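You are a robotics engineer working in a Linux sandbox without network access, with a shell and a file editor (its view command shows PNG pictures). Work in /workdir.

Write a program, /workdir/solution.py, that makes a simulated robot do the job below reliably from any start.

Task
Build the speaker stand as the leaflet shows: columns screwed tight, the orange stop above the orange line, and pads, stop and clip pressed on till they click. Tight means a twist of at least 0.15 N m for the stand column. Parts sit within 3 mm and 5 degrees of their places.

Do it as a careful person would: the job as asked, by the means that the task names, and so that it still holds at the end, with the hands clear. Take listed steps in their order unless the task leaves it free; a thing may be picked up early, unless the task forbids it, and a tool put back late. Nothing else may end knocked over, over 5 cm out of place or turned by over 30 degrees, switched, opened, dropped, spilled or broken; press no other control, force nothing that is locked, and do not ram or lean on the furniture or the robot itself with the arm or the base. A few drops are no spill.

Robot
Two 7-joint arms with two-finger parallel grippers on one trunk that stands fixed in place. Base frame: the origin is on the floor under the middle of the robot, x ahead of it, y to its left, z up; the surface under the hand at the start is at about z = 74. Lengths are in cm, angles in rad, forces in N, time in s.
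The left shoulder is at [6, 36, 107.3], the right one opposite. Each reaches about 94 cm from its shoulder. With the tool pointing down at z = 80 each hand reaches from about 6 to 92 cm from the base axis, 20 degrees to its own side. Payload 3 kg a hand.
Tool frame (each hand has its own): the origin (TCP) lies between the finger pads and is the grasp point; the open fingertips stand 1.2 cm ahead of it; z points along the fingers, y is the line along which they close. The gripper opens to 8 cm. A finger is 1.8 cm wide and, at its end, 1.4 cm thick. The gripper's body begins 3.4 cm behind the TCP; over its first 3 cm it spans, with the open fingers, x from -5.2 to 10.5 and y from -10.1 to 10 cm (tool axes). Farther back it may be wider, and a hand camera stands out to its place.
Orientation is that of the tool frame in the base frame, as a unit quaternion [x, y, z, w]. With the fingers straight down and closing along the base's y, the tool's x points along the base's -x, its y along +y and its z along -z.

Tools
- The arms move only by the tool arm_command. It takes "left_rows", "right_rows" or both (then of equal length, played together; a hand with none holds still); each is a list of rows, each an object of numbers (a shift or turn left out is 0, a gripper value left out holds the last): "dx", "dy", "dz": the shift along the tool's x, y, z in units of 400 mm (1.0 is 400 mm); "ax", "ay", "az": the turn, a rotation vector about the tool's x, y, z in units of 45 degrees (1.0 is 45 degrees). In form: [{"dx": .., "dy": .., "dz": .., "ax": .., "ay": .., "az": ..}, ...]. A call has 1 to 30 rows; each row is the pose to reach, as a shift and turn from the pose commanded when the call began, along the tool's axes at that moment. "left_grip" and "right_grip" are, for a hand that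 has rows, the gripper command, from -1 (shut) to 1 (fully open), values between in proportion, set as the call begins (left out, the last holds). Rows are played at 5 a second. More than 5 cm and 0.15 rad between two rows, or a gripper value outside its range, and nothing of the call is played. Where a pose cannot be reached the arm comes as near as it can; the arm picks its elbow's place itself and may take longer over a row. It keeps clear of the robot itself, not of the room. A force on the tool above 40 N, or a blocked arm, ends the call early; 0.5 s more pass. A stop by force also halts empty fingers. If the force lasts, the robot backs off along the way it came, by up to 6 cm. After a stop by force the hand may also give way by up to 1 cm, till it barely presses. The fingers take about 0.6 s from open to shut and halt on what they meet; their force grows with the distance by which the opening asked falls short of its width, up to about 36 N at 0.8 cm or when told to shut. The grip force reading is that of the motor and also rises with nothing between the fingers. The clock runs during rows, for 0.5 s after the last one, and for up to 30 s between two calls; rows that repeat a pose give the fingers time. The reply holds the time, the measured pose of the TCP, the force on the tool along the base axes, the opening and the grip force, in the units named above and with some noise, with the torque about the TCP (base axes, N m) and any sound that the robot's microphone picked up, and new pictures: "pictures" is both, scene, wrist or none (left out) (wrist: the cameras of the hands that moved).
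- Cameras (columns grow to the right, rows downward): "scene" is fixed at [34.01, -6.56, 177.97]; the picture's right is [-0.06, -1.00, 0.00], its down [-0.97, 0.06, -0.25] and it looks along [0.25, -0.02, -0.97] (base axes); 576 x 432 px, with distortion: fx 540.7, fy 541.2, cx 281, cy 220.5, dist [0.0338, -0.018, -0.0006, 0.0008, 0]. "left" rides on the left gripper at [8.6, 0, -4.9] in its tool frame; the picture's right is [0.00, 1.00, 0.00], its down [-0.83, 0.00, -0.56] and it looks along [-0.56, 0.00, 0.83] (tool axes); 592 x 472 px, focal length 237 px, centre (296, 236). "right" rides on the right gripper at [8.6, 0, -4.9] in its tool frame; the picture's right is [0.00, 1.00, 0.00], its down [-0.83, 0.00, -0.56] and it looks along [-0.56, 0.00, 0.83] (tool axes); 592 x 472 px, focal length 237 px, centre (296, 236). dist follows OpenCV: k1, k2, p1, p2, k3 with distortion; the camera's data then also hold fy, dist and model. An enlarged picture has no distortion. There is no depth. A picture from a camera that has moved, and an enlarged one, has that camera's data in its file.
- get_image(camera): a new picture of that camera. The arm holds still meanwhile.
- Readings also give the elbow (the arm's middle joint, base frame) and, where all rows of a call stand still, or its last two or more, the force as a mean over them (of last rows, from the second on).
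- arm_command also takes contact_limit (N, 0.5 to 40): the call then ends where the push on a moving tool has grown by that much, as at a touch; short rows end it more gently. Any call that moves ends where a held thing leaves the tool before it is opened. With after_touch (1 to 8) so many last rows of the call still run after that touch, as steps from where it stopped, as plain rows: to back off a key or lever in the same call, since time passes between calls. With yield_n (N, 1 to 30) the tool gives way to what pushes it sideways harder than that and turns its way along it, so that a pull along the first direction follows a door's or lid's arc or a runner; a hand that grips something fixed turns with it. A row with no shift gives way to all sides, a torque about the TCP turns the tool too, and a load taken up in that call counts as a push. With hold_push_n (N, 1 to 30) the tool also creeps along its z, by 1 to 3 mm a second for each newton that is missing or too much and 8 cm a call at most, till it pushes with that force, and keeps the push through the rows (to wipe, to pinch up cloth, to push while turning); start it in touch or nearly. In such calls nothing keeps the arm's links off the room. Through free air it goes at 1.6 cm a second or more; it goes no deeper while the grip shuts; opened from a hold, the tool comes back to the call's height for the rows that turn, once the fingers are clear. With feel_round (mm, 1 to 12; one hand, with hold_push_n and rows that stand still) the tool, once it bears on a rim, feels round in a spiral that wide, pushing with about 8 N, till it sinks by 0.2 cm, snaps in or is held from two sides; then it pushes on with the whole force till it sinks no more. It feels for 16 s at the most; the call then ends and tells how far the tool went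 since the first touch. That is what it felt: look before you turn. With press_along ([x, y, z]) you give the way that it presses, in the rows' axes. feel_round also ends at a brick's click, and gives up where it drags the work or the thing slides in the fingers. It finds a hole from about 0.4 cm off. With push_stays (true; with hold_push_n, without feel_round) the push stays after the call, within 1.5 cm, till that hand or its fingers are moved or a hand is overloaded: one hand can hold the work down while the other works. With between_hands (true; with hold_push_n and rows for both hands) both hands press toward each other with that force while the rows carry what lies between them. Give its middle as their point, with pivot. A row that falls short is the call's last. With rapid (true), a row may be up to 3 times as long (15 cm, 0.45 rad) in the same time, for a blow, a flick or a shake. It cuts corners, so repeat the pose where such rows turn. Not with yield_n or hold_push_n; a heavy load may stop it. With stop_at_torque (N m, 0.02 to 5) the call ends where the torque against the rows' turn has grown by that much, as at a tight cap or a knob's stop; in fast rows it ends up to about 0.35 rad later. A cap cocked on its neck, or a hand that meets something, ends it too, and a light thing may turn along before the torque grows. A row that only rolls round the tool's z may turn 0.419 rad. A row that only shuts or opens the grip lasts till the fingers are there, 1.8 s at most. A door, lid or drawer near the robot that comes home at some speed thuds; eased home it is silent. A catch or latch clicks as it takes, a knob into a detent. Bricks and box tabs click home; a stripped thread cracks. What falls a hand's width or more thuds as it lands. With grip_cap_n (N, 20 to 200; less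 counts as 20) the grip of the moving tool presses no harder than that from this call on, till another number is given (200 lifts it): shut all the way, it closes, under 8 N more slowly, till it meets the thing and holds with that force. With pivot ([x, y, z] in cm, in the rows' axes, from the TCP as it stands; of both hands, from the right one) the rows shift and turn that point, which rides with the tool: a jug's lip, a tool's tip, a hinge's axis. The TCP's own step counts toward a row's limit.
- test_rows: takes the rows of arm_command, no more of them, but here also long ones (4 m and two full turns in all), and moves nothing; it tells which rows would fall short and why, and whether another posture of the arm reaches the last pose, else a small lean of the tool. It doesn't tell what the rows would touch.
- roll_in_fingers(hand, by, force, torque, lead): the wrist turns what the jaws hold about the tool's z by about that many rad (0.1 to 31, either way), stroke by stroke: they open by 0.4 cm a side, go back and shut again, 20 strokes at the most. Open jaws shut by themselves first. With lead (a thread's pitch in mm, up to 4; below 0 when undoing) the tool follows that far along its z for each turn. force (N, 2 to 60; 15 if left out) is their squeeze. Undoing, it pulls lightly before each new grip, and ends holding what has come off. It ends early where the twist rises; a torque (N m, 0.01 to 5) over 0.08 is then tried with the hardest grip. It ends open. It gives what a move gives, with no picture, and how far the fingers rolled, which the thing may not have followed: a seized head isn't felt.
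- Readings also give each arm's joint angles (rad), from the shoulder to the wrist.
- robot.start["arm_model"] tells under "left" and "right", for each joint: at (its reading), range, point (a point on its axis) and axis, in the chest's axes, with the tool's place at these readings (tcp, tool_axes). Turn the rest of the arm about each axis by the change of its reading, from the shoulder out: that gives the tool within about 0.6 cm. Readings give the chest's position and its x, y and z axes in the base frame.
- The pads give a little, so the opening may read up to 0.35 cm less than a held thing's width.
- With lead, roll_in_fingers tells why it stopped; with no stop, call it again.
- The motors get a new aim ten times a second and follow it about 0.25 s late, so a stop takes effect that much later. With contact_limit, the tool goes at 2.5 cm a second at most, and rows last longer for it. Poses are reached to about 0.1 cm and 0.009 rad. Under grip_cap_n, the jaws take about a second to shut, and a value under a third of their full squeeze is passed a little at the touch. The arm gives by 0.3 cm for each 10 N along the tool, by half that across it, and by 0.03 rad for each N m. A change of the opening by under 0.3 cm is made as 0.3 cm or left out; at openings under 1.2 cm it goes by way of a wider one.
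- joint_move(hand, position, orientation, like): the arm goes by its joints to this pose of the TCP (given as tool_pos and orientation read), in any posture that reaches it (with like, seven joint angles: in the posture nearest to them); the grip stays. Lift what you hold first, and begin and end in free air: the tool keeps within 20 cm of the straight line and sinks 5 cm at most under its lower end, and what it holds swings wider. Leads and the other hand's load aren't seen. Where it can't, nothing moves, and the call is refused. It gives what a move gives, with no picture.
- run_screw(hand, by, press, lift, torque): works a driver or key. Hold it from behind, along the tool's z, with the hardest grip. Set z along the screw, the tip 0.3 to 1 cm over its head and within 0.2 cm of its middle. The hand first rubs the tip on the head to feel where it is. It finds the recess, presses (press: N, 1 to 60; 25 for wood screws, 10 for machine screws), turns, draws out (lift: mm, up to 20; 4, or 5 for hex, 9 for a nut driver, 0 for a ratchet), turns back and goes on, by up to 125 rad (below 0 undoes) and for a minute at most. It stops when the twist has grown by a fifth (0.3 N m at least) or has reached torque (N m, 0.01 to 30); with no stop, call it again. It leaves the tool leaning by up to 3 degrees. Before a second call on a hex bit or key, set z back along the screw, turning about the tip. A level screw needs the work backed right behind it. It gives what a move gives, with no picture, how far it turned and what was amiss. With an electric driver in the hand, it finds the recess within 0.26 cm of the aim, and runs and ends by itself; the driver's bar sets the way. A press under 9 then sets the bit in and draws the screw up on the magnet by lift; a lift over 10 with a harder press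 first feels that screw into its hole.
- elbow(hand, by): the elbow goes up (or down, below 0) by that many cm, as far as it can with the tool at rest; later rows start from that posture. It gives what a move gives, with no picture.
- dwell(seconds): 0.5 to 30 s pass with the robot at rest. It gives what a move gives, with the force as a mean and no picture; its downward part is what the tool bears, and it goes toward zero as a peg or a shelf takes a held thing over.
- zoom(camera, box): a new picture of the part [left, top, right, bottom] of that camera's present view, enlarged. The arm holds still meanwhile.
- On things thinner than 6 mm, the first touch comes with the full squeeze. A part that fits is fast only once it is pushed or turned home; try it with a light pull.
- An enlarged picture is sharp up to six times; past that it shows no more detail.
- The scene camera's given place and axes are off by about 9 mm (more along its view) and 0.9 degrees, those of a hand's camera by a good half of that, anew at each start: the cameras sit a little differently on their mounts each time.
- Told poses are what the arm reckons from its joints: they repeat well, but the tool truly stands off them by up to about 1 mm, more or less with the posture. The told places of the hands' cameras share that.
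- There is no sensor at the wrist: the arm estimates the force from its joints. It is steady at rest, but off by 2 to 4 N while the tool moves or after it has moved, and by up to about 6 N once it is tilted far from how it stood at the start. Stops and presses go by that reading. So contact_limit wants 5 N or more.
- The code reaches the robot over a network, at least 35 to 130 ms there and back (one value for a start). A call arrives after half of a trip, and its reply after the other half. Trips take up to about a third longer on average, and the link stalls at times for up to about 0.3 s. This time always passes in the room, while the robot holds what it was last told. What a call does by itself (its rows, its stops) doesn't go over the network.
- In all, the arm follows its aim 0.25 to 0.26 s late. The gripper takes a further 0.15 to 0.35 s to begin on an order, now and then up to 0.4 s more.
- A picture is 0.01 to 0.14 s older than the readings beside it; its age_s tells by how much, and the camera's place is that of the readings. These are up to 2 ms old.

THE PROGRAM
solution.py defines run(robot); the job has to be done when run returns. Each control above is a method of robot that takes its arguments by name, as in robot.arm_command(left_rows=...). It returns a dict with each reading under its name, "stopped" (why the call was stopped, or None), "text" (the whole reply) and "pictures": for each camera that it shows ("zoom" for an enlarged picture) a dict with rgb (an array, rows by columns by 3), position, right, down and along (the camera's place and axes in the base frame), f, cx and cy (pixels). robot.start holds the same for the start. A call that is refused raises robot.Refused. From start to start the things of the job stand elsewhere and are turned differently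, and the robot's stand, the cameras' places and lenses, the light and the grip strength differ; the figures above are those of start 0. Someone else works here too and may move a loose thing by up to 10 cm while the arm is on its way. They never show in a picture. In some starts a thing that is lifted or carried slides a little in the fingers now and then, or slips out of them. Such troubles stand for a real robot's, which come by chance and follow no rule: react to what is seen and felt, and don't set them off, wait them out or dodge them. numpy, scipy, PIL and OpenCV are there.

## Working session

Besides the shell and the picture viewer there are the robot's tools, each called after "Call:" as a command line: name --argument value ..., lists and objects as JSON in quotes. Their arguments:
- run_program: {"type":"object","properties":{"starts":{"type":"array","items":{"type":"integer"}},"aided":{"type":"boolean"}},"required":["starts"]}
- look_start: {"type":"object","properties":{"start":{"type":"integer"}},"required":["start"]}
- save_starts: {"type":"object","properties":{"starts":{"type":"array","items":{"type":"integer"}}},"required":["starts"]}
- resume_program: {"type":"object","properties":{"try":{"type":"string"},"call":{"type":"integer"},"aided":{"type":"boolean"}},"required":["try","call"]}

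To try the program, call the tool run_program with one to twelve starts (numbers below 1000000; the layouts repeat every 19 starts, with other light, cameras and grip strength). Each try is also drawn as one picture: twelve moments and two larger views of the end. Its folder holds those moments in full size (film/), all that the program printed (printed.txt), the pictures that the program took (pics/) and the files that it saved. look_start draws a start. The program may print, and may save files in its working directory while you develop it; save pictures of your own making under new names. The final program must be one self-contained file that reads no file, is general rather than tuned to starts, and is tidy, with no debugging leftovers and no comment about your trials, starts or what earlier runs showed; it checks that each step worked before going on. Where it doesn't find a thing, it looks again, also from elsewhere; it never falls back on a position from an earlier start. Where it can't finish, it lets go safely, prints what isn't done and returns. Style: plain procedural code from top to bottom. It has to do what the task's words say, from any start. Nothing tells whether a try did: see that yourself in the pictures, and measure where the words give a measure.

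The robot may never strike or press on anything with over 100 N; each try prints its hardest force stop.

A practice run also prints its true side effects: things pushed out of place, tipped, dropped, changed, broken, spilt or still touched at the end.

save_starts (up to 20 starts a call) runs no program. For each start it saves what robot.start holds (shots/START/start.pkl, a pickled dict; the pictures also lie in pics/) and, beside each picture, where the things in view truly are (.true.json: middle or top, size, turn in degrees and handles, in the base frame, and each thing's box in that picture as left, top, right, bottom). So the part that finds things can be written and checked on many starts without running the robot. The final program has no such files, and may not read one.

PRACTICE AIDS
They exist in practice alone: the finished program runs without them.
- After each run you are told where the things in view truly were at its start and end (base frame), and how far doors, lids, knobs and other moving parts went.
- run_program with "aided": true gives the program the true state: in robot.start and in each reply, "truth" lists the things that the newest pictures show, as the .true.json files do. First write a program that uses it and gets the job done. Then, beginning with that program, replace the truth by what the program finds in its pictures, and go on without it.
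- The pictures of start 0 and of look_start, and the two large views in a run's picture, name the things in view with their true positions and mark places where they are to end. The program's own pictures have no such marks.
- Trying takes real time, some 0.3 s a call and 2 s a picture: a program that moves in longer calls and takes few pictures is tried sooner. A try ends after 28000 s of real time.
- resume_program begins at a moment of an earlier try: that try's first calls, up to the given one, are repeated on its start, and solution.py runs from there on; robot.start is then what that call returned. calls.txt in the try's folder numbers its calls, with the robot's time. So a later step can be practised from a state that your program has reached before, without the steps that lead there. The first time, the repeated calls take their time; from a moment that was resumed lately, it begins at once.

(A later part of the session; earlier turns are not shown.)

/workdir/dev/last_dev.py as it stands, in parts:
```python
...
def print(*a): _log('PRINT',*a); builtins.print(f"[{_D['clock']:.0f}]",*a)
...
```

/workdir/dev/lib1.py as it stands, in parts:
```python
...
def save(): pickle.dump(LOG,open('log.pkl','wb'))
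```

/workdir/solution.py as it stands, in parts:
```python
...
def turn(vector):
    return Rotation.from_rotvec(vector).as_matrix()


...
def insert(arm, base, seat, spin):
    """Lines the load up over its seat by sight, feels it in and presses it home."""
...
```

View /workdir/runs/035_start136/film.png

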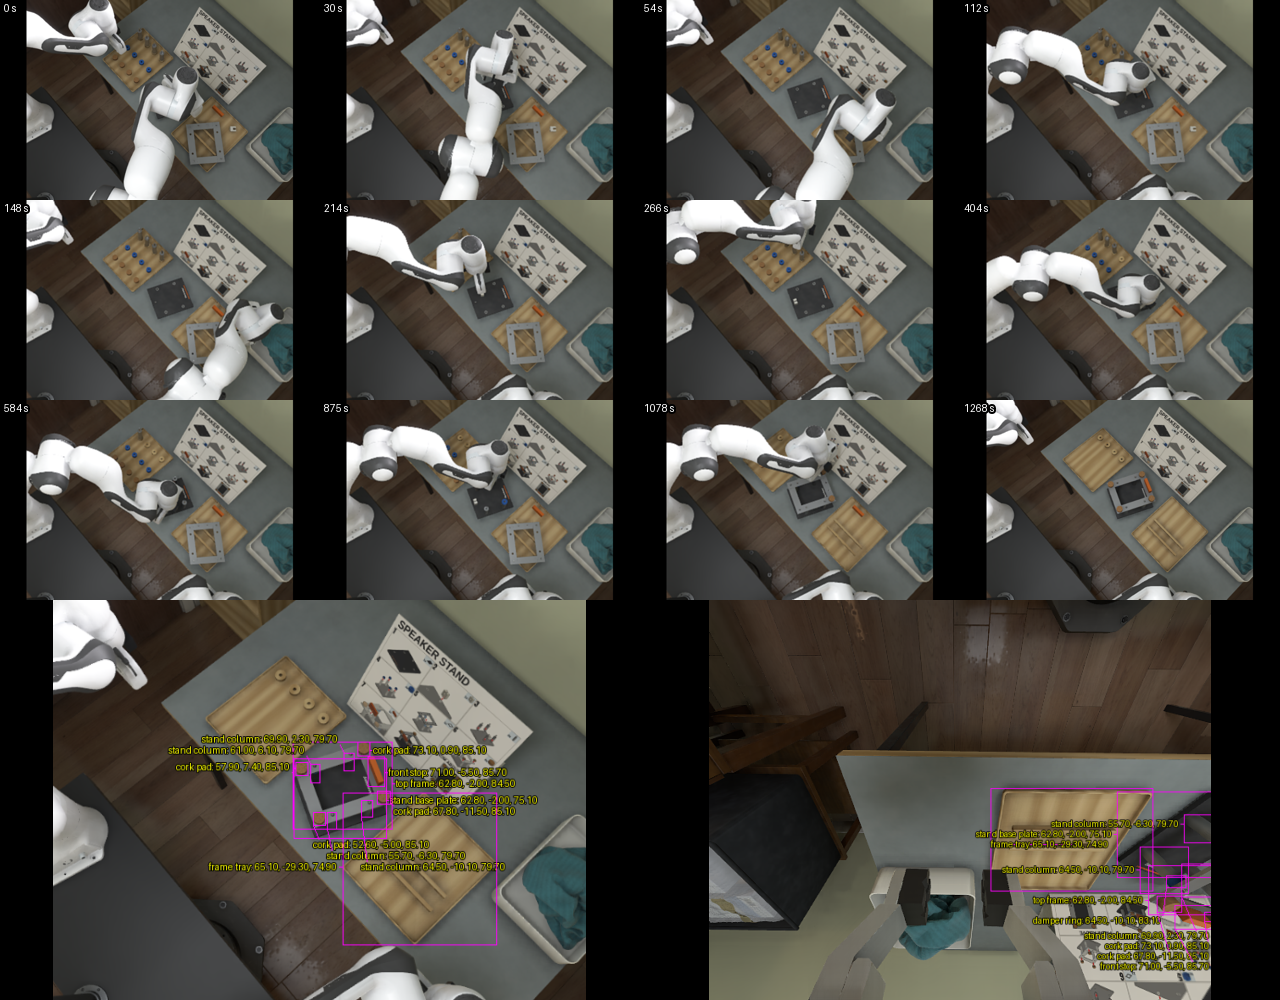

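```bash
cd /workdir; ls runs/035_start136 runs/035_start136/film; ls runs/035_start136/pics | tail -12; cat src/f_work.py
```

```text
runs/035_start136:
calls.txt
film
film.png
pics
printed.txt
solution.py

runs/035_start136/film:
00_0s.png
01_30s.png
02_54s.png
03_112s.png
04_148s.png
05_214s.png
06_266s.png
07_404s.png
08_584s.png
09_875s.png
10_1078s.png
11_1268s.png
612_zoom.json
612_zoom.png
615_zoom.json
615_zoom.png
622_zoom.json
622_zoom.png
623_zoom.json
623_zoom.png
632_zoom.json
632_zoom.png
633_zoom.json
633_zoom.png


# ---------------------------------------------------------------- taking and putting

SPARE_OPENING = 1.1


def grips_of(kind):
    """The ways to hold a part: the tool's place and axes in the part's axes, the width held, and a cost."""
    if kind == 'frame':
        spots = [(x, y, np.pi / 2, 3.5, 5 * abs(y)) for x in (-6.75, 6.75) for y in (0, -2.2, 2.2)]
        spots += [(0, y, 0, 3.17, 14) for y in (-8.41, 8.41)]
        return [(np.array([x, y, 1.25]), down(yaw + flip), width, cost)
                for x, y, yaw, width, cost in spots for flip in (0, np.pi)]
    hub, grips = Z * {'column': 5.9, 'stop': 1.6}.get(kind, SIZES[kind][2] / 2), []
    for across in (0 * Z, Z * np.pi / 2, X * np.pi / 2)[:{'clip': 3, 'stop': 3}.get(kind, 1)]:
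        for axes in (turn(across) @ down(0, tilt) for tilt in YAWS):
            width, depth = np.abs(axes[:, 1]) @ SIZES[kind], 0.85 + 0.6 * np.prod(np.sort(np.abs(axes[:, 2]))[1:])
            middle = Z * SIZES[kind][2] / 2 if abs(axes[2, 1]) > 0.5 else hub
            for shallow in (0,) if kind in ROUND else (0, 0.6):
                grips.append((middle - axes[:, 2] * (depth + shallow), axes, width, 6 * shallow + 4 * (width > 5)))
            if kind == 'column' and abs(axes[2, 2]) < 0.55:
                grips += [(Z * height - axes[:, 2] * depth, axes, width, 20) for height in (1.3, 3.5)]
    return grips


def guards_for(arm, base, seat):
    """The poses in which a fingertip's corner hovers over the frame's far end, so a push at the seat cannot tip it.

    Each is (cost, place, axes, bulk). The plate needs no guard: then there is None.
    """
    if base['kind'] != 'frame':
        return None
    far, guards = -np.sign(seat[1]), []
    for x, y, cost in ((-3.5, 7.6, 0), (0, 7.7, 0), (3.5, 7.6, 0), (-6.75, 2.6, 4), (6.75, 2.6, 4)):
        spot = seat_place(base, np.array([x, y * far, 0.75]))
        for axes in (down(yaw, tilt) @ turn(-0.11 * X) for yaw in YAWS for tilt in (-0.5, -0.25, 0.25, 0.5)):
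            place = spot + axes @ (np.sign(axes[2]) * [0.95, 1.0, 1.2])
            guards.append((cost + effort(arm, place, axes, 0, THINGS), place, axes, bulk_of(arm, place, axes)))
    return [guard for guard in guards if guard[0] < np.inf]


def best_guard(guards, arm, place, axes):
    """The guard (cost, place, axes) that best leaves room for this arm to work at a pose."""
    if not guards:
        return (0 if guards is None else np.inf), None, None
    own = np.vstack([bulk_of(arm, place + height * Z, axes) for height in (-2, 0, 4)])
    room = room_between(np.array([guard[3] for guard in guards]), own)
    costs = [guard[0] for guard in guards] + np.where(room > 1.5, np.maximum(5 - room, 0) ** 2, np.inf)
    return costs.min(), *guards[costs.argmin()][1:3]


def grip_effort(arm, part, place, axes, opening):
    """The cost of a pose of the tool at a part; on the frame the hand may roll with it, should it lie tilted."""
    return effort(arm, place, axes, min(opening, 8), all_but(part), 0.6 if part['kind'] == 'frame' else 0.12)


def is_under_frame(part):
    frame = known('frame')[0]
    return part['place'][2] < frame['place'][2] - 2 and gaps(points_of(part) + Z, [frame]).min() < 0.2


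def ways_to_carry(arm, parts, goals, most_tilt, guards=None):
    """For each grip, the cheapest way for this arm to take one of the parts to one of the goals (place, axes, cost)."""
    kind, ways, parts = parts[0]['kind'], [], [part for part in parts if not is_under_frame(part)]
    spins = [turn(Z * angle) for angle in (YAWS if kind in ROUND else (0,) if kind == 'frame' else (0, np.pi))]
    for at, grip, width, cost in grips_of(kind):
        def cost_at(place, axes, part, guards=None):
            pose = place + axes @ at, axes @ grip
            own = grip_effort(arm, part, *pose, width + SPARE_OPENING)
            return own + best_guard(guards, arm, *pose)[0] if own < np.inf else own

        take = min(((cost_at(part['place'], part['axes'] @ spin, part), part, spin)
                    for part in parts for spin in spins), key=lambda option: option[0], default=(np.inf,))
        if take[0] < np.inf:
            puts = [(extra + cost_at(place, axes @ spin, take[1], guards), place, axes @ spin)
                    for place, axes, extra in goals for spin in spins
                    if -(axes @ spin @ grip)[2, 2] > np.cos(most_tilt)]
            put = min(puts, key=lambda option: option[0], default=(np.inf, None, None))
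            ways.append((cost + take[0] + put[0], arm, take[1], take[2], (at, grip, width), put[1], put[2]))
    return [way for way in ways if way[0] < np.inf]


def pick(arm, part, spin, at, grip, width):
    """Takes hold of a part with this grip, once two looks in a row agree on where it lies."""
    def grasp(height=0.0):
        return seat_place(part, at) + height * Z, part['axes'] @ grip

    part['axes'] = part['axes'] @ spin
    park(other(arm))
    travel(arm, *grasp(6))
    set_fingers(arm, width + SPARE_OPENING)
    try:
        locate(arm, part)
        for _ in range(4):
            travel(arm, *grasp(6))
            if locate(arm, part) < 0.15:
                break
        else:
            lose(part)
        if grip_effort(arm, part, *grasp(0.1), width + SPARE_OPENING - 0.2) == np.inf:
            raise RuntimeError(f"there is no room for this grip on the {part['kind']}")
        move(arm, *grasp(3.3))
        move(arm, *grasp(), 0.3, contact_limit=10)
        set_fingers(arm, 0, 20 if part['kind'] == 'ring' else 200)
        if not -0.55 < arm['opening'] - width < 0.25:
            lose(part)
    except RuntimeError:
        SHUNNED.append((arm['name'], *grasp()))
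        part['seen'] = False
        raise
    arm.update(width=arm['opening'], origin=(part['place'], part['axes']))
    STEP['fast'] = part['leans'] = False
    note_load(arm, part)


def tool_for(arm, place, axes, height=0.0):
    """The pose of the tool that brings its load this height above a pose."""
    axes = axes @ arm['lie'].T
    return place - axes @ arm['offset'] + Z * height, axes


def let_go(arm):
    """Opens the fingers a little and draws the hand up."""
    arm['load'] = None
    if arm['opening'] > 0.3:
        set_fingers(arm, arm['opening'] + SPARE_OPENING)
    rise(arm, 6)


def set_down(arm, place, axes):
    """Puts the load down at a pose; where it has come to rest has to be seen afresh."""
    part = arm['load']
    rise(arm, 2.5)
    travel(arm, *tool_for(arm, place, axes, 2.5))
    slide(arm, *tool_for(arm, place, axes, -0.3), 0.15, contact_limit=6)
    part['seen'] = False
    let_go(arm)


def drag(part):
    """Draws a part that no grip can take to where it has more room, with the shut fingertips pressed on its top."""
    points, things, options = points_of(part) + 0.2 * Z, all_but(part), []
    top, overlap = np.r_[middle_of(part)[:2], points[:, 2].max()], min(gaps(points, things).min(), 0)
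    ways = [length * turn(Z * angle) @ X for angle in YAWS[::2] for length in (1.2, 2.5)]
    ways = [((np.maximum(3 - gaps(points + way, things), 0) ** 2).sum(), way) for way in ways
            if levels_at(top + 1.3 * way)[0] == levels_at(top)[0]
            and min(gaps(points + way * share, things).min() for share in (0.3, 0.6, 1)) > overlap - 0.1]
    for crowding, way in sorted(ways, key=lambda entry: entry[0])[:4]:
        for axes in (down(yaw, tilt) for yaw in YAWS for tilt in (-0.5, -0.25, 0, 0.25, 0.5)):
            place = top - 1.2 * axes[:, 2] + 0.7 * axes[:, 0] * np.sign(axes[2, 0].round(2))
            options += [(4 * crowding + effort(arm, place, axes, 0, things) + effort(arm, place + way, axes, 0, things),
                         arm, place, axes, way) for arm in ARMS]
    if all(option[0] == np.inf for option in options):
        lose(part, 'cannot be reached')
    arm, place, axes, way = cheapest(options, f"drag the {part['kind']}")
    park(other(arm))
    set_fingers(arm, 0)
    travel(arm, place + 3 * Z, axes)
    part['seen'] = False
    slide(arm, place - 0.5 * Z, axes, 0.2, contact_limit=6)
    push(arm, 6)
    slide(arm, arm['place'] + way, axes, 0.2, hold_push_n=6, press_along=(-axes[2]).tolist())
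    rise(arm, 6)


def restand(part, near):
    """Puts a part that cannot go straight to its seat on a free spot: upright, or else lying toward the robot."""
    kind, goals = part['kind'], []
    spots = [seat_place(plate, spot) for plate in known('plate') for spot in lattice((-3, 3), (-4, 0, 3), 0)]
    spots += [seat_place(tray, spot) for tray in known('column tray', 'frame tray')
              for spot in lattice((-6, 0, 6), (-9, -3, 3, 9), 0.4)]
    room = lattice(*[np.linspace(-1, 1, 7) * (max(SIZES[kind]) / 2 + 2)] * 2, 0.7)
    spots = [spot for spot in spots if gaps(spot + room, all_but(part)).min() > 0.5]
    for spot in sorted(spots, key=lambda spot: np.linalg.norm(spot - near))[:6]:
        for yaw in YAWS:
            tips = [(X * np.pi / 2, 20), (X * (np.pi / 2 + 0.26), 20)]
            tips += [(X * 0.26, 0), (Y * 0.26, 0)][:0 if kind == 'column' else 1 if kind in ROUND else 2]
            for tip, cost in tips:
                axes = turn(Z * yaw) @ turn(tip)
                cost += 0.2 * np.linalg.norm(spot - near) + 6 * (1 + axes[0, 2]) * (cost > 0)
                goals.append((spot + resting(kind, axes), axes, cost))
    ways = [way for arm in ARMS for way in ways_to_carry(arm, [part], goals, 1.1)]
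    if not ways:
        return drag(part)
    arm, _, spin, grip, place, axes = cheapest(ways, f'take the {kind}')
    pick(arm, part, spin, *grip)
    set_down(arm, place, axes)


# ---------------------------------------------------------------- seating and fastening

def height_in_seat(part, base, seat):
    """How high a part stands over its seat; infinite if it stands beside the seat or askew."""
    offset, axes = (part['place'] - base['place']) @ base['axes'] - seat, base['axes'].T @ part['axes']
    square = part['kind'] in ROUND or (axes[0, 0] if part['kind'] == 'frame' else abs(axes[0, 0])) > np.cos(0.1)
    return offset[2] if np.linalg.norm(offset[:2]) < 0.35 and axes[2, 2] > np.cos(0.08) and square else np.inf


def is_engaged(part, base, seat):
    return height_in_seat(part, base, seat) < ENTRY[part['kind']] - (0.15 if part['kind'] == 'column' else 0.3)


def guard_frame(arm, frame, seat, place, axes):
    """Puts the other hand on guard over the frame, out of the way of this arm's work at a pose."""
    helper = other(arm)
    place, axes = cheapest([best_guard(guards_for(helper, frame, seat), arm, place, axes)], 'hold the frame')
    set_fingers(helper, 0)
    travel(helper, place + 3 * Z, axes)
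    move(helper, place + 0.7 * Z, axes, 0.8)
    move(helper, place, axes, 0.15, slack=0.12, contact_limit=8)


def unhook(arm, plate):
    """Shifts the held frame to where it has room to go up, in case it has fallen round a column."""
    points = np.vstack([points_of(arm['load']) + height * Z for height in range(9)])
    shift = max(lattice(*[np.linspace(-1, 1, 9)] * 2, 0),
                key=lambda shift: min(gaps(points + shift, [plate]).min(), 0.6) - 0.05 * np.linalg.norm(shift))
    if shift.any():
        slide(arm, arm['place'] + shift, arm['axes'], 0.3, contact_limit=8)


def insert(arm, base, seat, spin):
    """Lines the load up over its seat by sight, feels it in and presses it home."""
    part = arm['load']
    kind, entry = part['kind'], ENTRY[part['kind']]
    lowest = 0.4 if kind == 'column' else 0

    def over_seat(height):
        return tool_for(arm, seat_place(base, seat), base['axes'] @ spin, height)

    def look_again():
        locate_load(arm)
        locate(arm, base)

    if is_engaged(part, base, seat):
        spin = turn(Z * heading(base['axes'].T @ part['axes'][:, 0]))
    else:
        rise(arm, 2.5)
        locate_load(arm)
        if kind == 'frame':
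            unhook(arm, base)
        travel(arm, *over_seat(entry + 3))
        locate(arm, base)
    if base['kind'] == 'frame':
        guard_frame(arm, base, seat, *over_seat(0))
    for _ in range(3):
        if not is_engaged(part, base, seat):
            for _ in range(3):
                move(arm, *over_seat(entry + 1))
                look_again()
                if np.linalg.norm(over_seat(entry + 1)[0] - arm['place']) < 0.3:
                    break
            move(arm, *over_seat(entry + 0.4), 0.5, slack=0.05)
        slide(arm, *over_seat(lowest), 0.15, contact_limit=6)
        if kind in CLICKING or height_in_seat(part, base, seat) > (0.7 if kind == 'column' else 0.15):
            push(arm, 30 if kind in CLICKING else 8, feel_round=4)
        if kind in CLICKING and not STEP['fast'] and is_engaged(part, base, seat):
            push(arm, 30, 12)
            push(arm, 2, 12)
        if not STEP['fast']:
            look_again()
        if STEP['fast'] or is_engaged(part, base, seat):
            let_go(arm)
            if base['kind'] == 'frame':
                rise(other(arm), 4)
            return
        rise(arm, 1.2)
    raise RuntimeError(f'the {kind} does not go into its seat')


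def screw(column, plate, seat):
    """Turns a column that stands in its insert till the twist is a good deal more than the 0.15 N m asked for."""
    def grasp():
        return seat_place(plate, seat) + Z * (6.75 + np.clip(column['place'][2] - plate['place'][2], 0, 0.55))

    arm, axes = cheapest([(effort(arm, grasp(), down(yaw), 4, all_but(column))
                           + 0.03 * np.linalg.norm(arm['place'] - grasp()), arm, down(yaw))
                          for arm in ARMS for yaw in YAWS], 'turn the column')
    park(other(arm))
    travel(arm, grasp() + 6 * Z, axes)
    set_fingers(arm, 4)
    locate(arm, plate)
    move(arm, grasp() + 4 * Z, axes)
    move(arm, grasp(), axes, 0.3, contact_limit=10)
    move(arm, grasp(), axes, 0.3, slack=0.06)
    for _ in range(2):
        reply = take_readings(arm['robot'].roll_in_fingers(hand=arm['name'], by=31, force=15, torque=0.22, lead=1.25))
        STEP['fast'] = 'torque asked for' in reply['text']
        if reply['stopped']:
            break
    set_fingers(arm, 4)
    rise(arm, 6)
    return arm


def bring(parts, base, seat):
    """Takes one of the parts to the seat and gives that part and the arm; or only stands one up, and gives None."""
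    kind, ways = parts[0]['kind'], []
    for arm in ARMS:
        goal = seat_place(base, seat) + Z * 0.5 * (kind == 'column'), base['axes'], 0
        ways += ways_to_carry(arm, parts, [goal], 1.35 if kind == 'column' else 0.6, guards_for(other(arm), base, seat))
    if not ways and kind == 'frame':
        lose(parts[0], 'cannot be reached')
    if not ways:
        restand(parts[0], seat_place(base, seat))
        return None, None
    arm, part, spin, grip, _, axes = cheapest(ways, f'take the {kind}')
    seat_spin = base['axes'].T @ axes
    pick(arm, part, spin, *grip)
    insert(arm, base, seat, seat_spin)
    return part, arm


# ---------------------------------------------------------------- the job

class Unfinished(Exception):
    """The job cannot go on."""


def reshape(kind, shape):
    SHAPES[kind], CREASES[kind] = shape, creases(shape)


def join(part, base, seat):
    """From now on a small part counts as a piece of the thing that it sits on."""
    if part['kind'] in SIZES:
        THINGS[:] = all_but(part)
        reshape(base['kind'], SHAPES[base['kind']] + [(role, is_round, middle + seat, half)
                                                      for role, is_round, middle, half in SHAPES[part['kind']]])


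def find_missing(*kinds):
    """Looks again for things that have gone from their places: there first, then all over the work area."""
    for kind in kinds:
        last = [thing['place'] for thing in known(kind) if not thing['seen'] and thing['place'][2] > 0]
        elsewhere = [thing['place'] for thing in known('plate', 'column tray', 'frame tray') if thing['seen']]
        find(kind, last + elsewhere, 15, again=True)
        if not any(thing['seen'] for thing in known(kind)):
            raise Unfinished(f'the {kind} is nowhere to be seen')


def recover():
    """Takes both hands up from the work and puts back what is held."""
    for arm in sorted(ARMS, key=lambda arm: not arm['load']):
        try:
            if arm['load']:
                rise(arm, 2.5)
            elif arm['place'][2] < 92:
                let_go(arm)
        except RuntimeError as trouble:
            print(trouble)
    for arm in ARMS:
        try:
            if arm['load']:
                park(other(arm))
                set_down(arm, *arm['origin'])
        except RuntimeError as trouble:
            print(trouble)
        if arm['load']:
            part, arm['load'] = arm['load'], None
            part['seen'] = False
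            slide(arm, np.r_[arm['place'][:2], TABLE], arm['axes'], 0.2, contact_limit=6)
            let_go(arm)


def mount(kind, base, seat):
    """Does one step of the leaflet, and goes on trying till a look shows that the part is home."""
    STEP['fast'] = False
    for attempt in range(14):
        if attempt % 7 == 0:
            SHUNNED.clear()
            MISSED_AT.clear()
        try:
            for arm in ARMS:
                if abs(arm['twist']) > 1.4:
                    park(arm)
            find_missing('plate', base['kind'], kind)
            parts = [part for part in known(kind) if part['seen']]
            part = next((part for part in parts if is_engaged(part, base, seat)), None)
            if part and height_in_seat(part, base, seat) < 0.25 and (STEP['fast'] or kind in ('ring', 'frame')):
                return join(part, base, seat)
            if part and kind == 'column':
                arm = screw(part, base, seat)
            else:
                in_the_way = [part for part in parts if np.linalg.norm((part['place'] - base['place'])[:2]) < 15]
                part, arm = bring([part] if part else in_the_way or parts, base, seat)
            if part:
                if STEP['fast']:
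                    part.update(place=seat_place(base, seat))
                locate(arm, base)
                locate(arm, part, rise=0.3)
        except RuntimeError as trouble:
            print(f'Trying again: {trouble}.')
            recover()
    raise Unfinished(f'the {kind} would not go home')


def survey():
    """Finds the plate, calibrates both cameras on it, and finds the trays, the parts and what stands near them."""
    left, right = ARMS
    plate, leaflet = known('plate')[0], known('leaflet')[0]
    for arm in (right, left):
        for _ in range(3):
            try:
                find('plate', [np.array([58.0, y, TABLE]) for y in (-12, 12, -36)], 22, [arm])
                if plate['seen']:
                    find('leaflet', [plate['place'] + 14 * X], 21, [arm])
                    calibrate(arm, plate)
                    break
            except RuntimeError as trouble:
                print(f'Trying again: {trouble}.')
        else:
            raise Unfinished('the base plate could not be measured')
        leaflet['seen'] = arm is left
        tray = known('column tray' if arm is left else 'frame tray')[0]
        beside = plate['place'] + 27 * Y * arm['side']
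        find(tray['kind'], [beside], 12, [arm])
        if tray['seen']:
            tray['place'][2] = TABLE
        for kind in ('ring', 'pad', 'column') if arm is left else ('frame', 'stop', 'basket', 'clip'):
            middle = tray['place'] if tray['seen'] else beside
            find(kind, [middle + 20 * (X - Y) if kind == 'basket' else middle], 15, [arm])


def wake(robot):
    """Sets up the arms from the first readings, and the list of things that are yet to be found."""
    start = robot.start
    for kind, shape in BARE_SHAPES.items():
        reshape(kind, shape)
    THINGS[:] = [dict(kind=kind, place=np.zeros(3), axes=np.eye(3), seen=False, leans=False)
                 for kind in FOUND for _ in range(4 if kind in ROUND else 1)]
    ARMS[:] = [dict(kind='hand', name=name, side=side, robot=robot, load=None, trim=np.zeros(6), gains=np.ones(3),
                    shoulder=np.array([6, 36 * side, start['chest position'][2]]))
               for name, side in (('left', 1), ('right', -1))]
    take_readings(start)
    for arm in ARMS:
        arm['first view'] = view_of(arm, start['pictures'][arm['name']])


def run(robot):
    """Works through the leaflet; a frame that a push has left standing high is seated again before the next step."""
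    wake(robot)
    plate, frame = known('plate')[0], known('frame')[0]
    steps = ([('clip', plate, CLIP_SEAT)] + [('column', plate, seat) for seat in INSERTS]
             + [('ring', plate, seat + 7 * Z) for seat in INSERTS] + [('frame', plate, FRAME_SEAT)]
             + [('pad', frame, stud) for stud in STUDS] + [('stop', frame, STOP_SEAT)])
    try:
        survey()
        order, left_shoulder = [kind for kind, _, _ in steps], ARMS[0]['shoulder']
        steps.sort(key=lambda step: (order.index(step[0]), -np.linalg.norm(seat_place(plate, step[2]) - left_shoulder)))
        while steps:
            mount(*steps[0])
            if steps.pop(0)[1] is frame and abs(frame['place'] - seat_place(plate, FRAME_SEAT))[2] > 0.35:
                steps.insert(0, ('frame', plate, FRAME_SEAT))
        print('The speaker stand is built.')
    except (Unfinished, RuntimeError, robot.Refused) as trouble:
        print(f"Stopped because {trouble}. Not done: {', '.join(kind for kind, _, _ in steps)}.")
        recover()
    for arm in ARMS:
        try:
            park(arm)
        except RuntimeError as trouble:
            print(trouble)
```

```bash
cd /workdir; cat > dev/chk.py <<'E'
import re,sys,numpy as np
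sys.path.insert(0,'/workdir')
import solution as S
T={
132:"64.8,-20.8,-98|64.9,-20.8,-98|59.2,-26.8;68.7,-28.1;61.0,-13.4;70.5,-14.7|61.0,-13.4;70.5,-14.7;59.1,-26.8;68.7,-28.1|72.2,-28.6;57.6,-13.0;74.0,-15.2;55.7,-26.3|56.1,-19.6|72.9,-21.9",
133:"70.6,-11.6,70|70.7,-11.6,70|68.5,-3.5;63.8,-16.2;77.5,-6.9;72.8,-19.6|77.5,-6.9;63.8,-16.2;68.5,-3.6;72.8,-19.6|65.2,-2.4;60.5,-15.1;80.8,-8.2;76.1,-20.8|79.0,-14.7|62.9,-8.7",
134:"45.3,-22.9,87|45.4,-22.9,87|40.9,-15.9;50.5,-16.4;40.2,-29.3;49.8,-29.9|40.9,-15.9;50.5,-16.4;40.2,-29.3;49.8,-29.8|37.5,-15.7;54.0,-16.6;36.7,-29.2;53.3,-30.1|54.3,-23.4|37.2,-22.4",
135:"65.8,-11.2,103|65.8,-11.2,103|69.0,-3.5;59.6,-5.8;72.1,-16.7;62.7,-18.9|69.0,-3.6;62.7,-18.9;59.6,-5.8;72.0,-16.7|75.4,-15.9;56.2,-6.5;59.3,-19.7;72.4,-2.7|74.5,-9.2|57.8,-13.1",
136:"62.8,-2.0,67|62.8,-2.0,67|61.1,6.1;55.7,-6.3;69.9,2.3;64.5,-10.1|61.0,6.1;69.9,2.3;55.7,-6.3;64.5,-10.1|57.9,7.4;52.6,-5.0;73.1,0.9;67.8,-11.5|71.0,-5.5|",
137:"53.1,-10.9,-93|53.1,-11.0,-93|48.0,-17.4;57.5,-18.0;58.3,-4.4;48.7,-4.0|47.9,-17.4;58.3,-4.5;48.7,-3.9;57.5,-17.9|61.0,-18.2;61.8,-4.7;44.5,-17.3;45.2,-3.8|44.2,-10.5|61.3,-11.4",
138:"49.7,-15.0,-80|49.6,-15.0,-80|55.6,-20.8;46.2,-22.5;53.3,-7.6;43.8,-9.2|43.8,-9.2;55.6,-20.9;46.1,-22.5;53.3,-7.6|59.0,-20.2;42.6,-23.0;56.6,-6.9;40.3,-9.7|40.9,-16.5|57.8,-13.6",
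139:"49.8,-13.1,-82|49.8,-13.0,-82|55.5,-19.0;46.1,-20.4;53.6,-5.7;44.2,-7.1|55.5,-19.1;44.1,-7.0;53.7,-5.7;46.0,-20.4|40.6,-7.5;58.9,-18.6;42.5,-20.9;57.1,-5.2|40.9,-14.3|58.0,-11.9",
140:"56.1,-12.4,71|56.2,-12.4,72|53.8,-4.5;58.6,-20.3;49.4,-17.3;62.9,-7.6|49.4,-17.3;62.8,-7.5;53.7,-4.5;58.5,-20.3|61.9,-21.4;66.2,-8.5;50.4,-3.4;46.2,-16.2|64.6,-15.1|48.4,-9.8",
141:"66.9,-17.2,-110|66.8,-17.2,-110|60.1,-21.8;64.7,-9.2;73.7,-12.5;69.1,-25.2|60.0,-21.9;73.7,-12.5;64.7,-9.2;69.0,-25.2|77.0,-13.7;72.3,-26.4;56.7,-20.6;61.4,-8.0|58.5,-14.1|74.6,-20.0"}
print(S.CLIP_SEAT,S.STOP_SEAT,S.FRAME_SEAT,S.INSERTS,S.STUDS)
for k,v in T.items():
    p,f,r,c,pa,st,cl=v.split('|')
    p=np.array(eval(p)); f=np.array(eval(f))
    P=lambda s:[np.array(eval(x)) for x in s.split(';') if x]
    best=None
    for d in np.linspace(-.5,.5,11):
        R=S.turn(S.Z*np.radians(p[2]+d))[:2,:2]
        e=lambda s,seats:max([min(np.linalg.norm((q-p[:2])@R-np.array(t)[:2]) for t in seats) for q in P(s)],default=0)
        E=[np.linalg.norm(f[:2]-p[:2]),e(r,S.INSERTS),e(c,S.INSERTS),e(pa,S.STUDS),e(st,[S.STOP_SEAT]),e(cl,[S.CLIP_SEAT])]
        if best is None or sum(E)<sum(best): best=E
    print(k,'frame/ring/col/pad/stop/clip',np.round(best,2))
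E
python3 dev/chk.py
for s in 132 133 134 135 136 137 138 139 140 141; do echo $s $(grep -c roll_in_fingers runs/035_start$s/calls.txt); done; head -c 1500 runs/035_start136/calls.txt; grep -n roll_in runs/035_start136/calls.txt | cut -c1-250
```

```text
[0.  8.2 0. ] [ 0.   -8.92  0.6 ] [0.  0.  8.4] [array([6.76, 4.82, 0.  ]), array([ 6.76, -4.82,  0.  ]), array([-6.76,  4.82,  0.  ]), array([-6.76, -4.82,  0.  ])] [array([6.76, 8.31, 0.6 ]), array([ 6.76, -8.31,  0.6 ]), array([-6.76,  8.31,  0.6 ]), array([-6.76, -8.31,  0.6 ])]
132 frame/ring/col/pad/stop/clip [0.1  0.1  0.08 0.12 0.14 0.03]
133 frame/ring/col/pad/stop/clip [0.1  0.1  0.09 0.08 0.04 0.04]
134 frame/ring/col/pad/stop/clip [0.1  0.12 0.14 0.12 0.09 0.1 ]
135 frame/ring/col/pad/stop/clip [0.   0.09 0.1  0.06 0.04 0.03]
136 frame/ring/col/pad/stop/clip [0.   0.07 0.07 0.12 0.01 0.  ]
137 frame/ring/col/pad/stop/clip [0.1  0.12 0.09 0.12 0.08 0.06]
138 frame/ring/col/pad/stop/clip [0.1  0.09 0.09 0.12 0.04 0.02]
139 frame/ring/col/pad/stop/clip [0.1  0.15 0.08 0.08 0.08 0.1 ]
140 frame/ring/col/pad/stop/clip [0.1  0.13 0.05 0.15 0.14 0.08]
141 frame/ring/col/pad/stop/clip [0.1  0.09 0.08 0.08 0.03 0.05]
132 8
133 8
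134 8
135 8
136 8
137 8
138 8
139 8
140 8
141 8
1 1.2 s arm_command
2 3.4 s arm_command
3 4.1 s arm_command
4 5.7 s arm_command
5 5.8 s zoom
6 18.0 s arm_command
7 18.1 s zoom
8 20.5 s arm_command
9 21.5 s arm_command
10 21.6 s zoom
11 24.4 s arm_command
12 25.6 s arm_command
13 25.7 s zoom
14 26.8 s arm_command
15 29.5 s arm_command
16 29.6 s zoom
17 31.9 s arm_command
18 32.8 s arm_command
19 32.9 s zoom
20 34.0 s arm_command
21 36.3 s arm_command
22 36.4 s zoom
23 37.5 s arm_command
24 40.2 s arm_command
25 40.3 s zoom
26 43.3 s arm_command
27 48.5 s arm_command
28 49.5 s arm_command
29 49.5 s zoom
30 52.3 s arm_command
31 53.8 s arm_command
32 53.9 s zoom
33 56.0 s zoom
34 56.1 s zoom
35 56.5 s zoom
36 58.4 s arm_command
37 60.4 s arm_command
38 60.5 s zoom
39 63.0 s arm_command
40 63.8 s arm_command
41 63.8 s zoom
42 86.7 s arm_command
43 87.4 s arm_command
44 88.4 s arm_command
45 92.8 s arm_command
46 92.8 s zoom
47 95.6 s arm_command
48 96.7 s arm_command
49 96.8 s zoom
50 99.7 s arm_command
51 101.0 s arm_command
52 101.1 s zoom
53 102.1 s arm_command
54 104.8 s arm_command
55 104.9 s zoom
56 107.3 s arm_command
57 108.2 s arm_command
58 108.2 s zoom
59 109.3 s arm_command
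60 111.7 s arm_command
61 111.7 s zoom
62 112.8 s arm_command
63 115.6 s arm_command
64 115.6 s zoom
65 118.9 s arm_command
66 124.0 s arm_command
67 125.0 s arm_command
68 125.1 s zoom
69 127.2 s arm_command
70 128.0 s arm_command
71 128.0 s zoom
72 128.7 s zoom
73 129.3 s zoom
74 139.3 s arm_command
75 140.1 s arm_command
76 144.9 s arm_comman163:163 359.5 s roll_in_fingers
164:164 404.0 s roll_in_fingers
204:204 506.8 s roll_in_fingers
205:205 551.2 s roll_in_fingers
243:243 650.0 s roll_in_fingers
244:244 685.5 s roll_in_fingers
281:281 786.1 s roll_in_fingers
282:282 821.7 s roll_in_fingers
```

```bash
cd /workdir; python3 - <<'E'
from PIL import Image
import glob,os
fs=sorted(glob.glob('runs/035_start136/pics/*.png'),key=lambda f:int(os.path.basename(f).split('_')[0]))[-20:]
W=Image.new('RGB',(5*300,4*240))
from PIL import ImageDraw
for i,f in enumerate(fs):
    im=Image.open(f).convert('RGB'); im.thumbnail((300,240)); ImageDraw.Draw(im).text((2,2),os.path.basename(f),fill='yellow'); W.paste(im,(i%5*300,i//5*240))
W.save('dev/m136.png')
E
```

```text
(no output)
```

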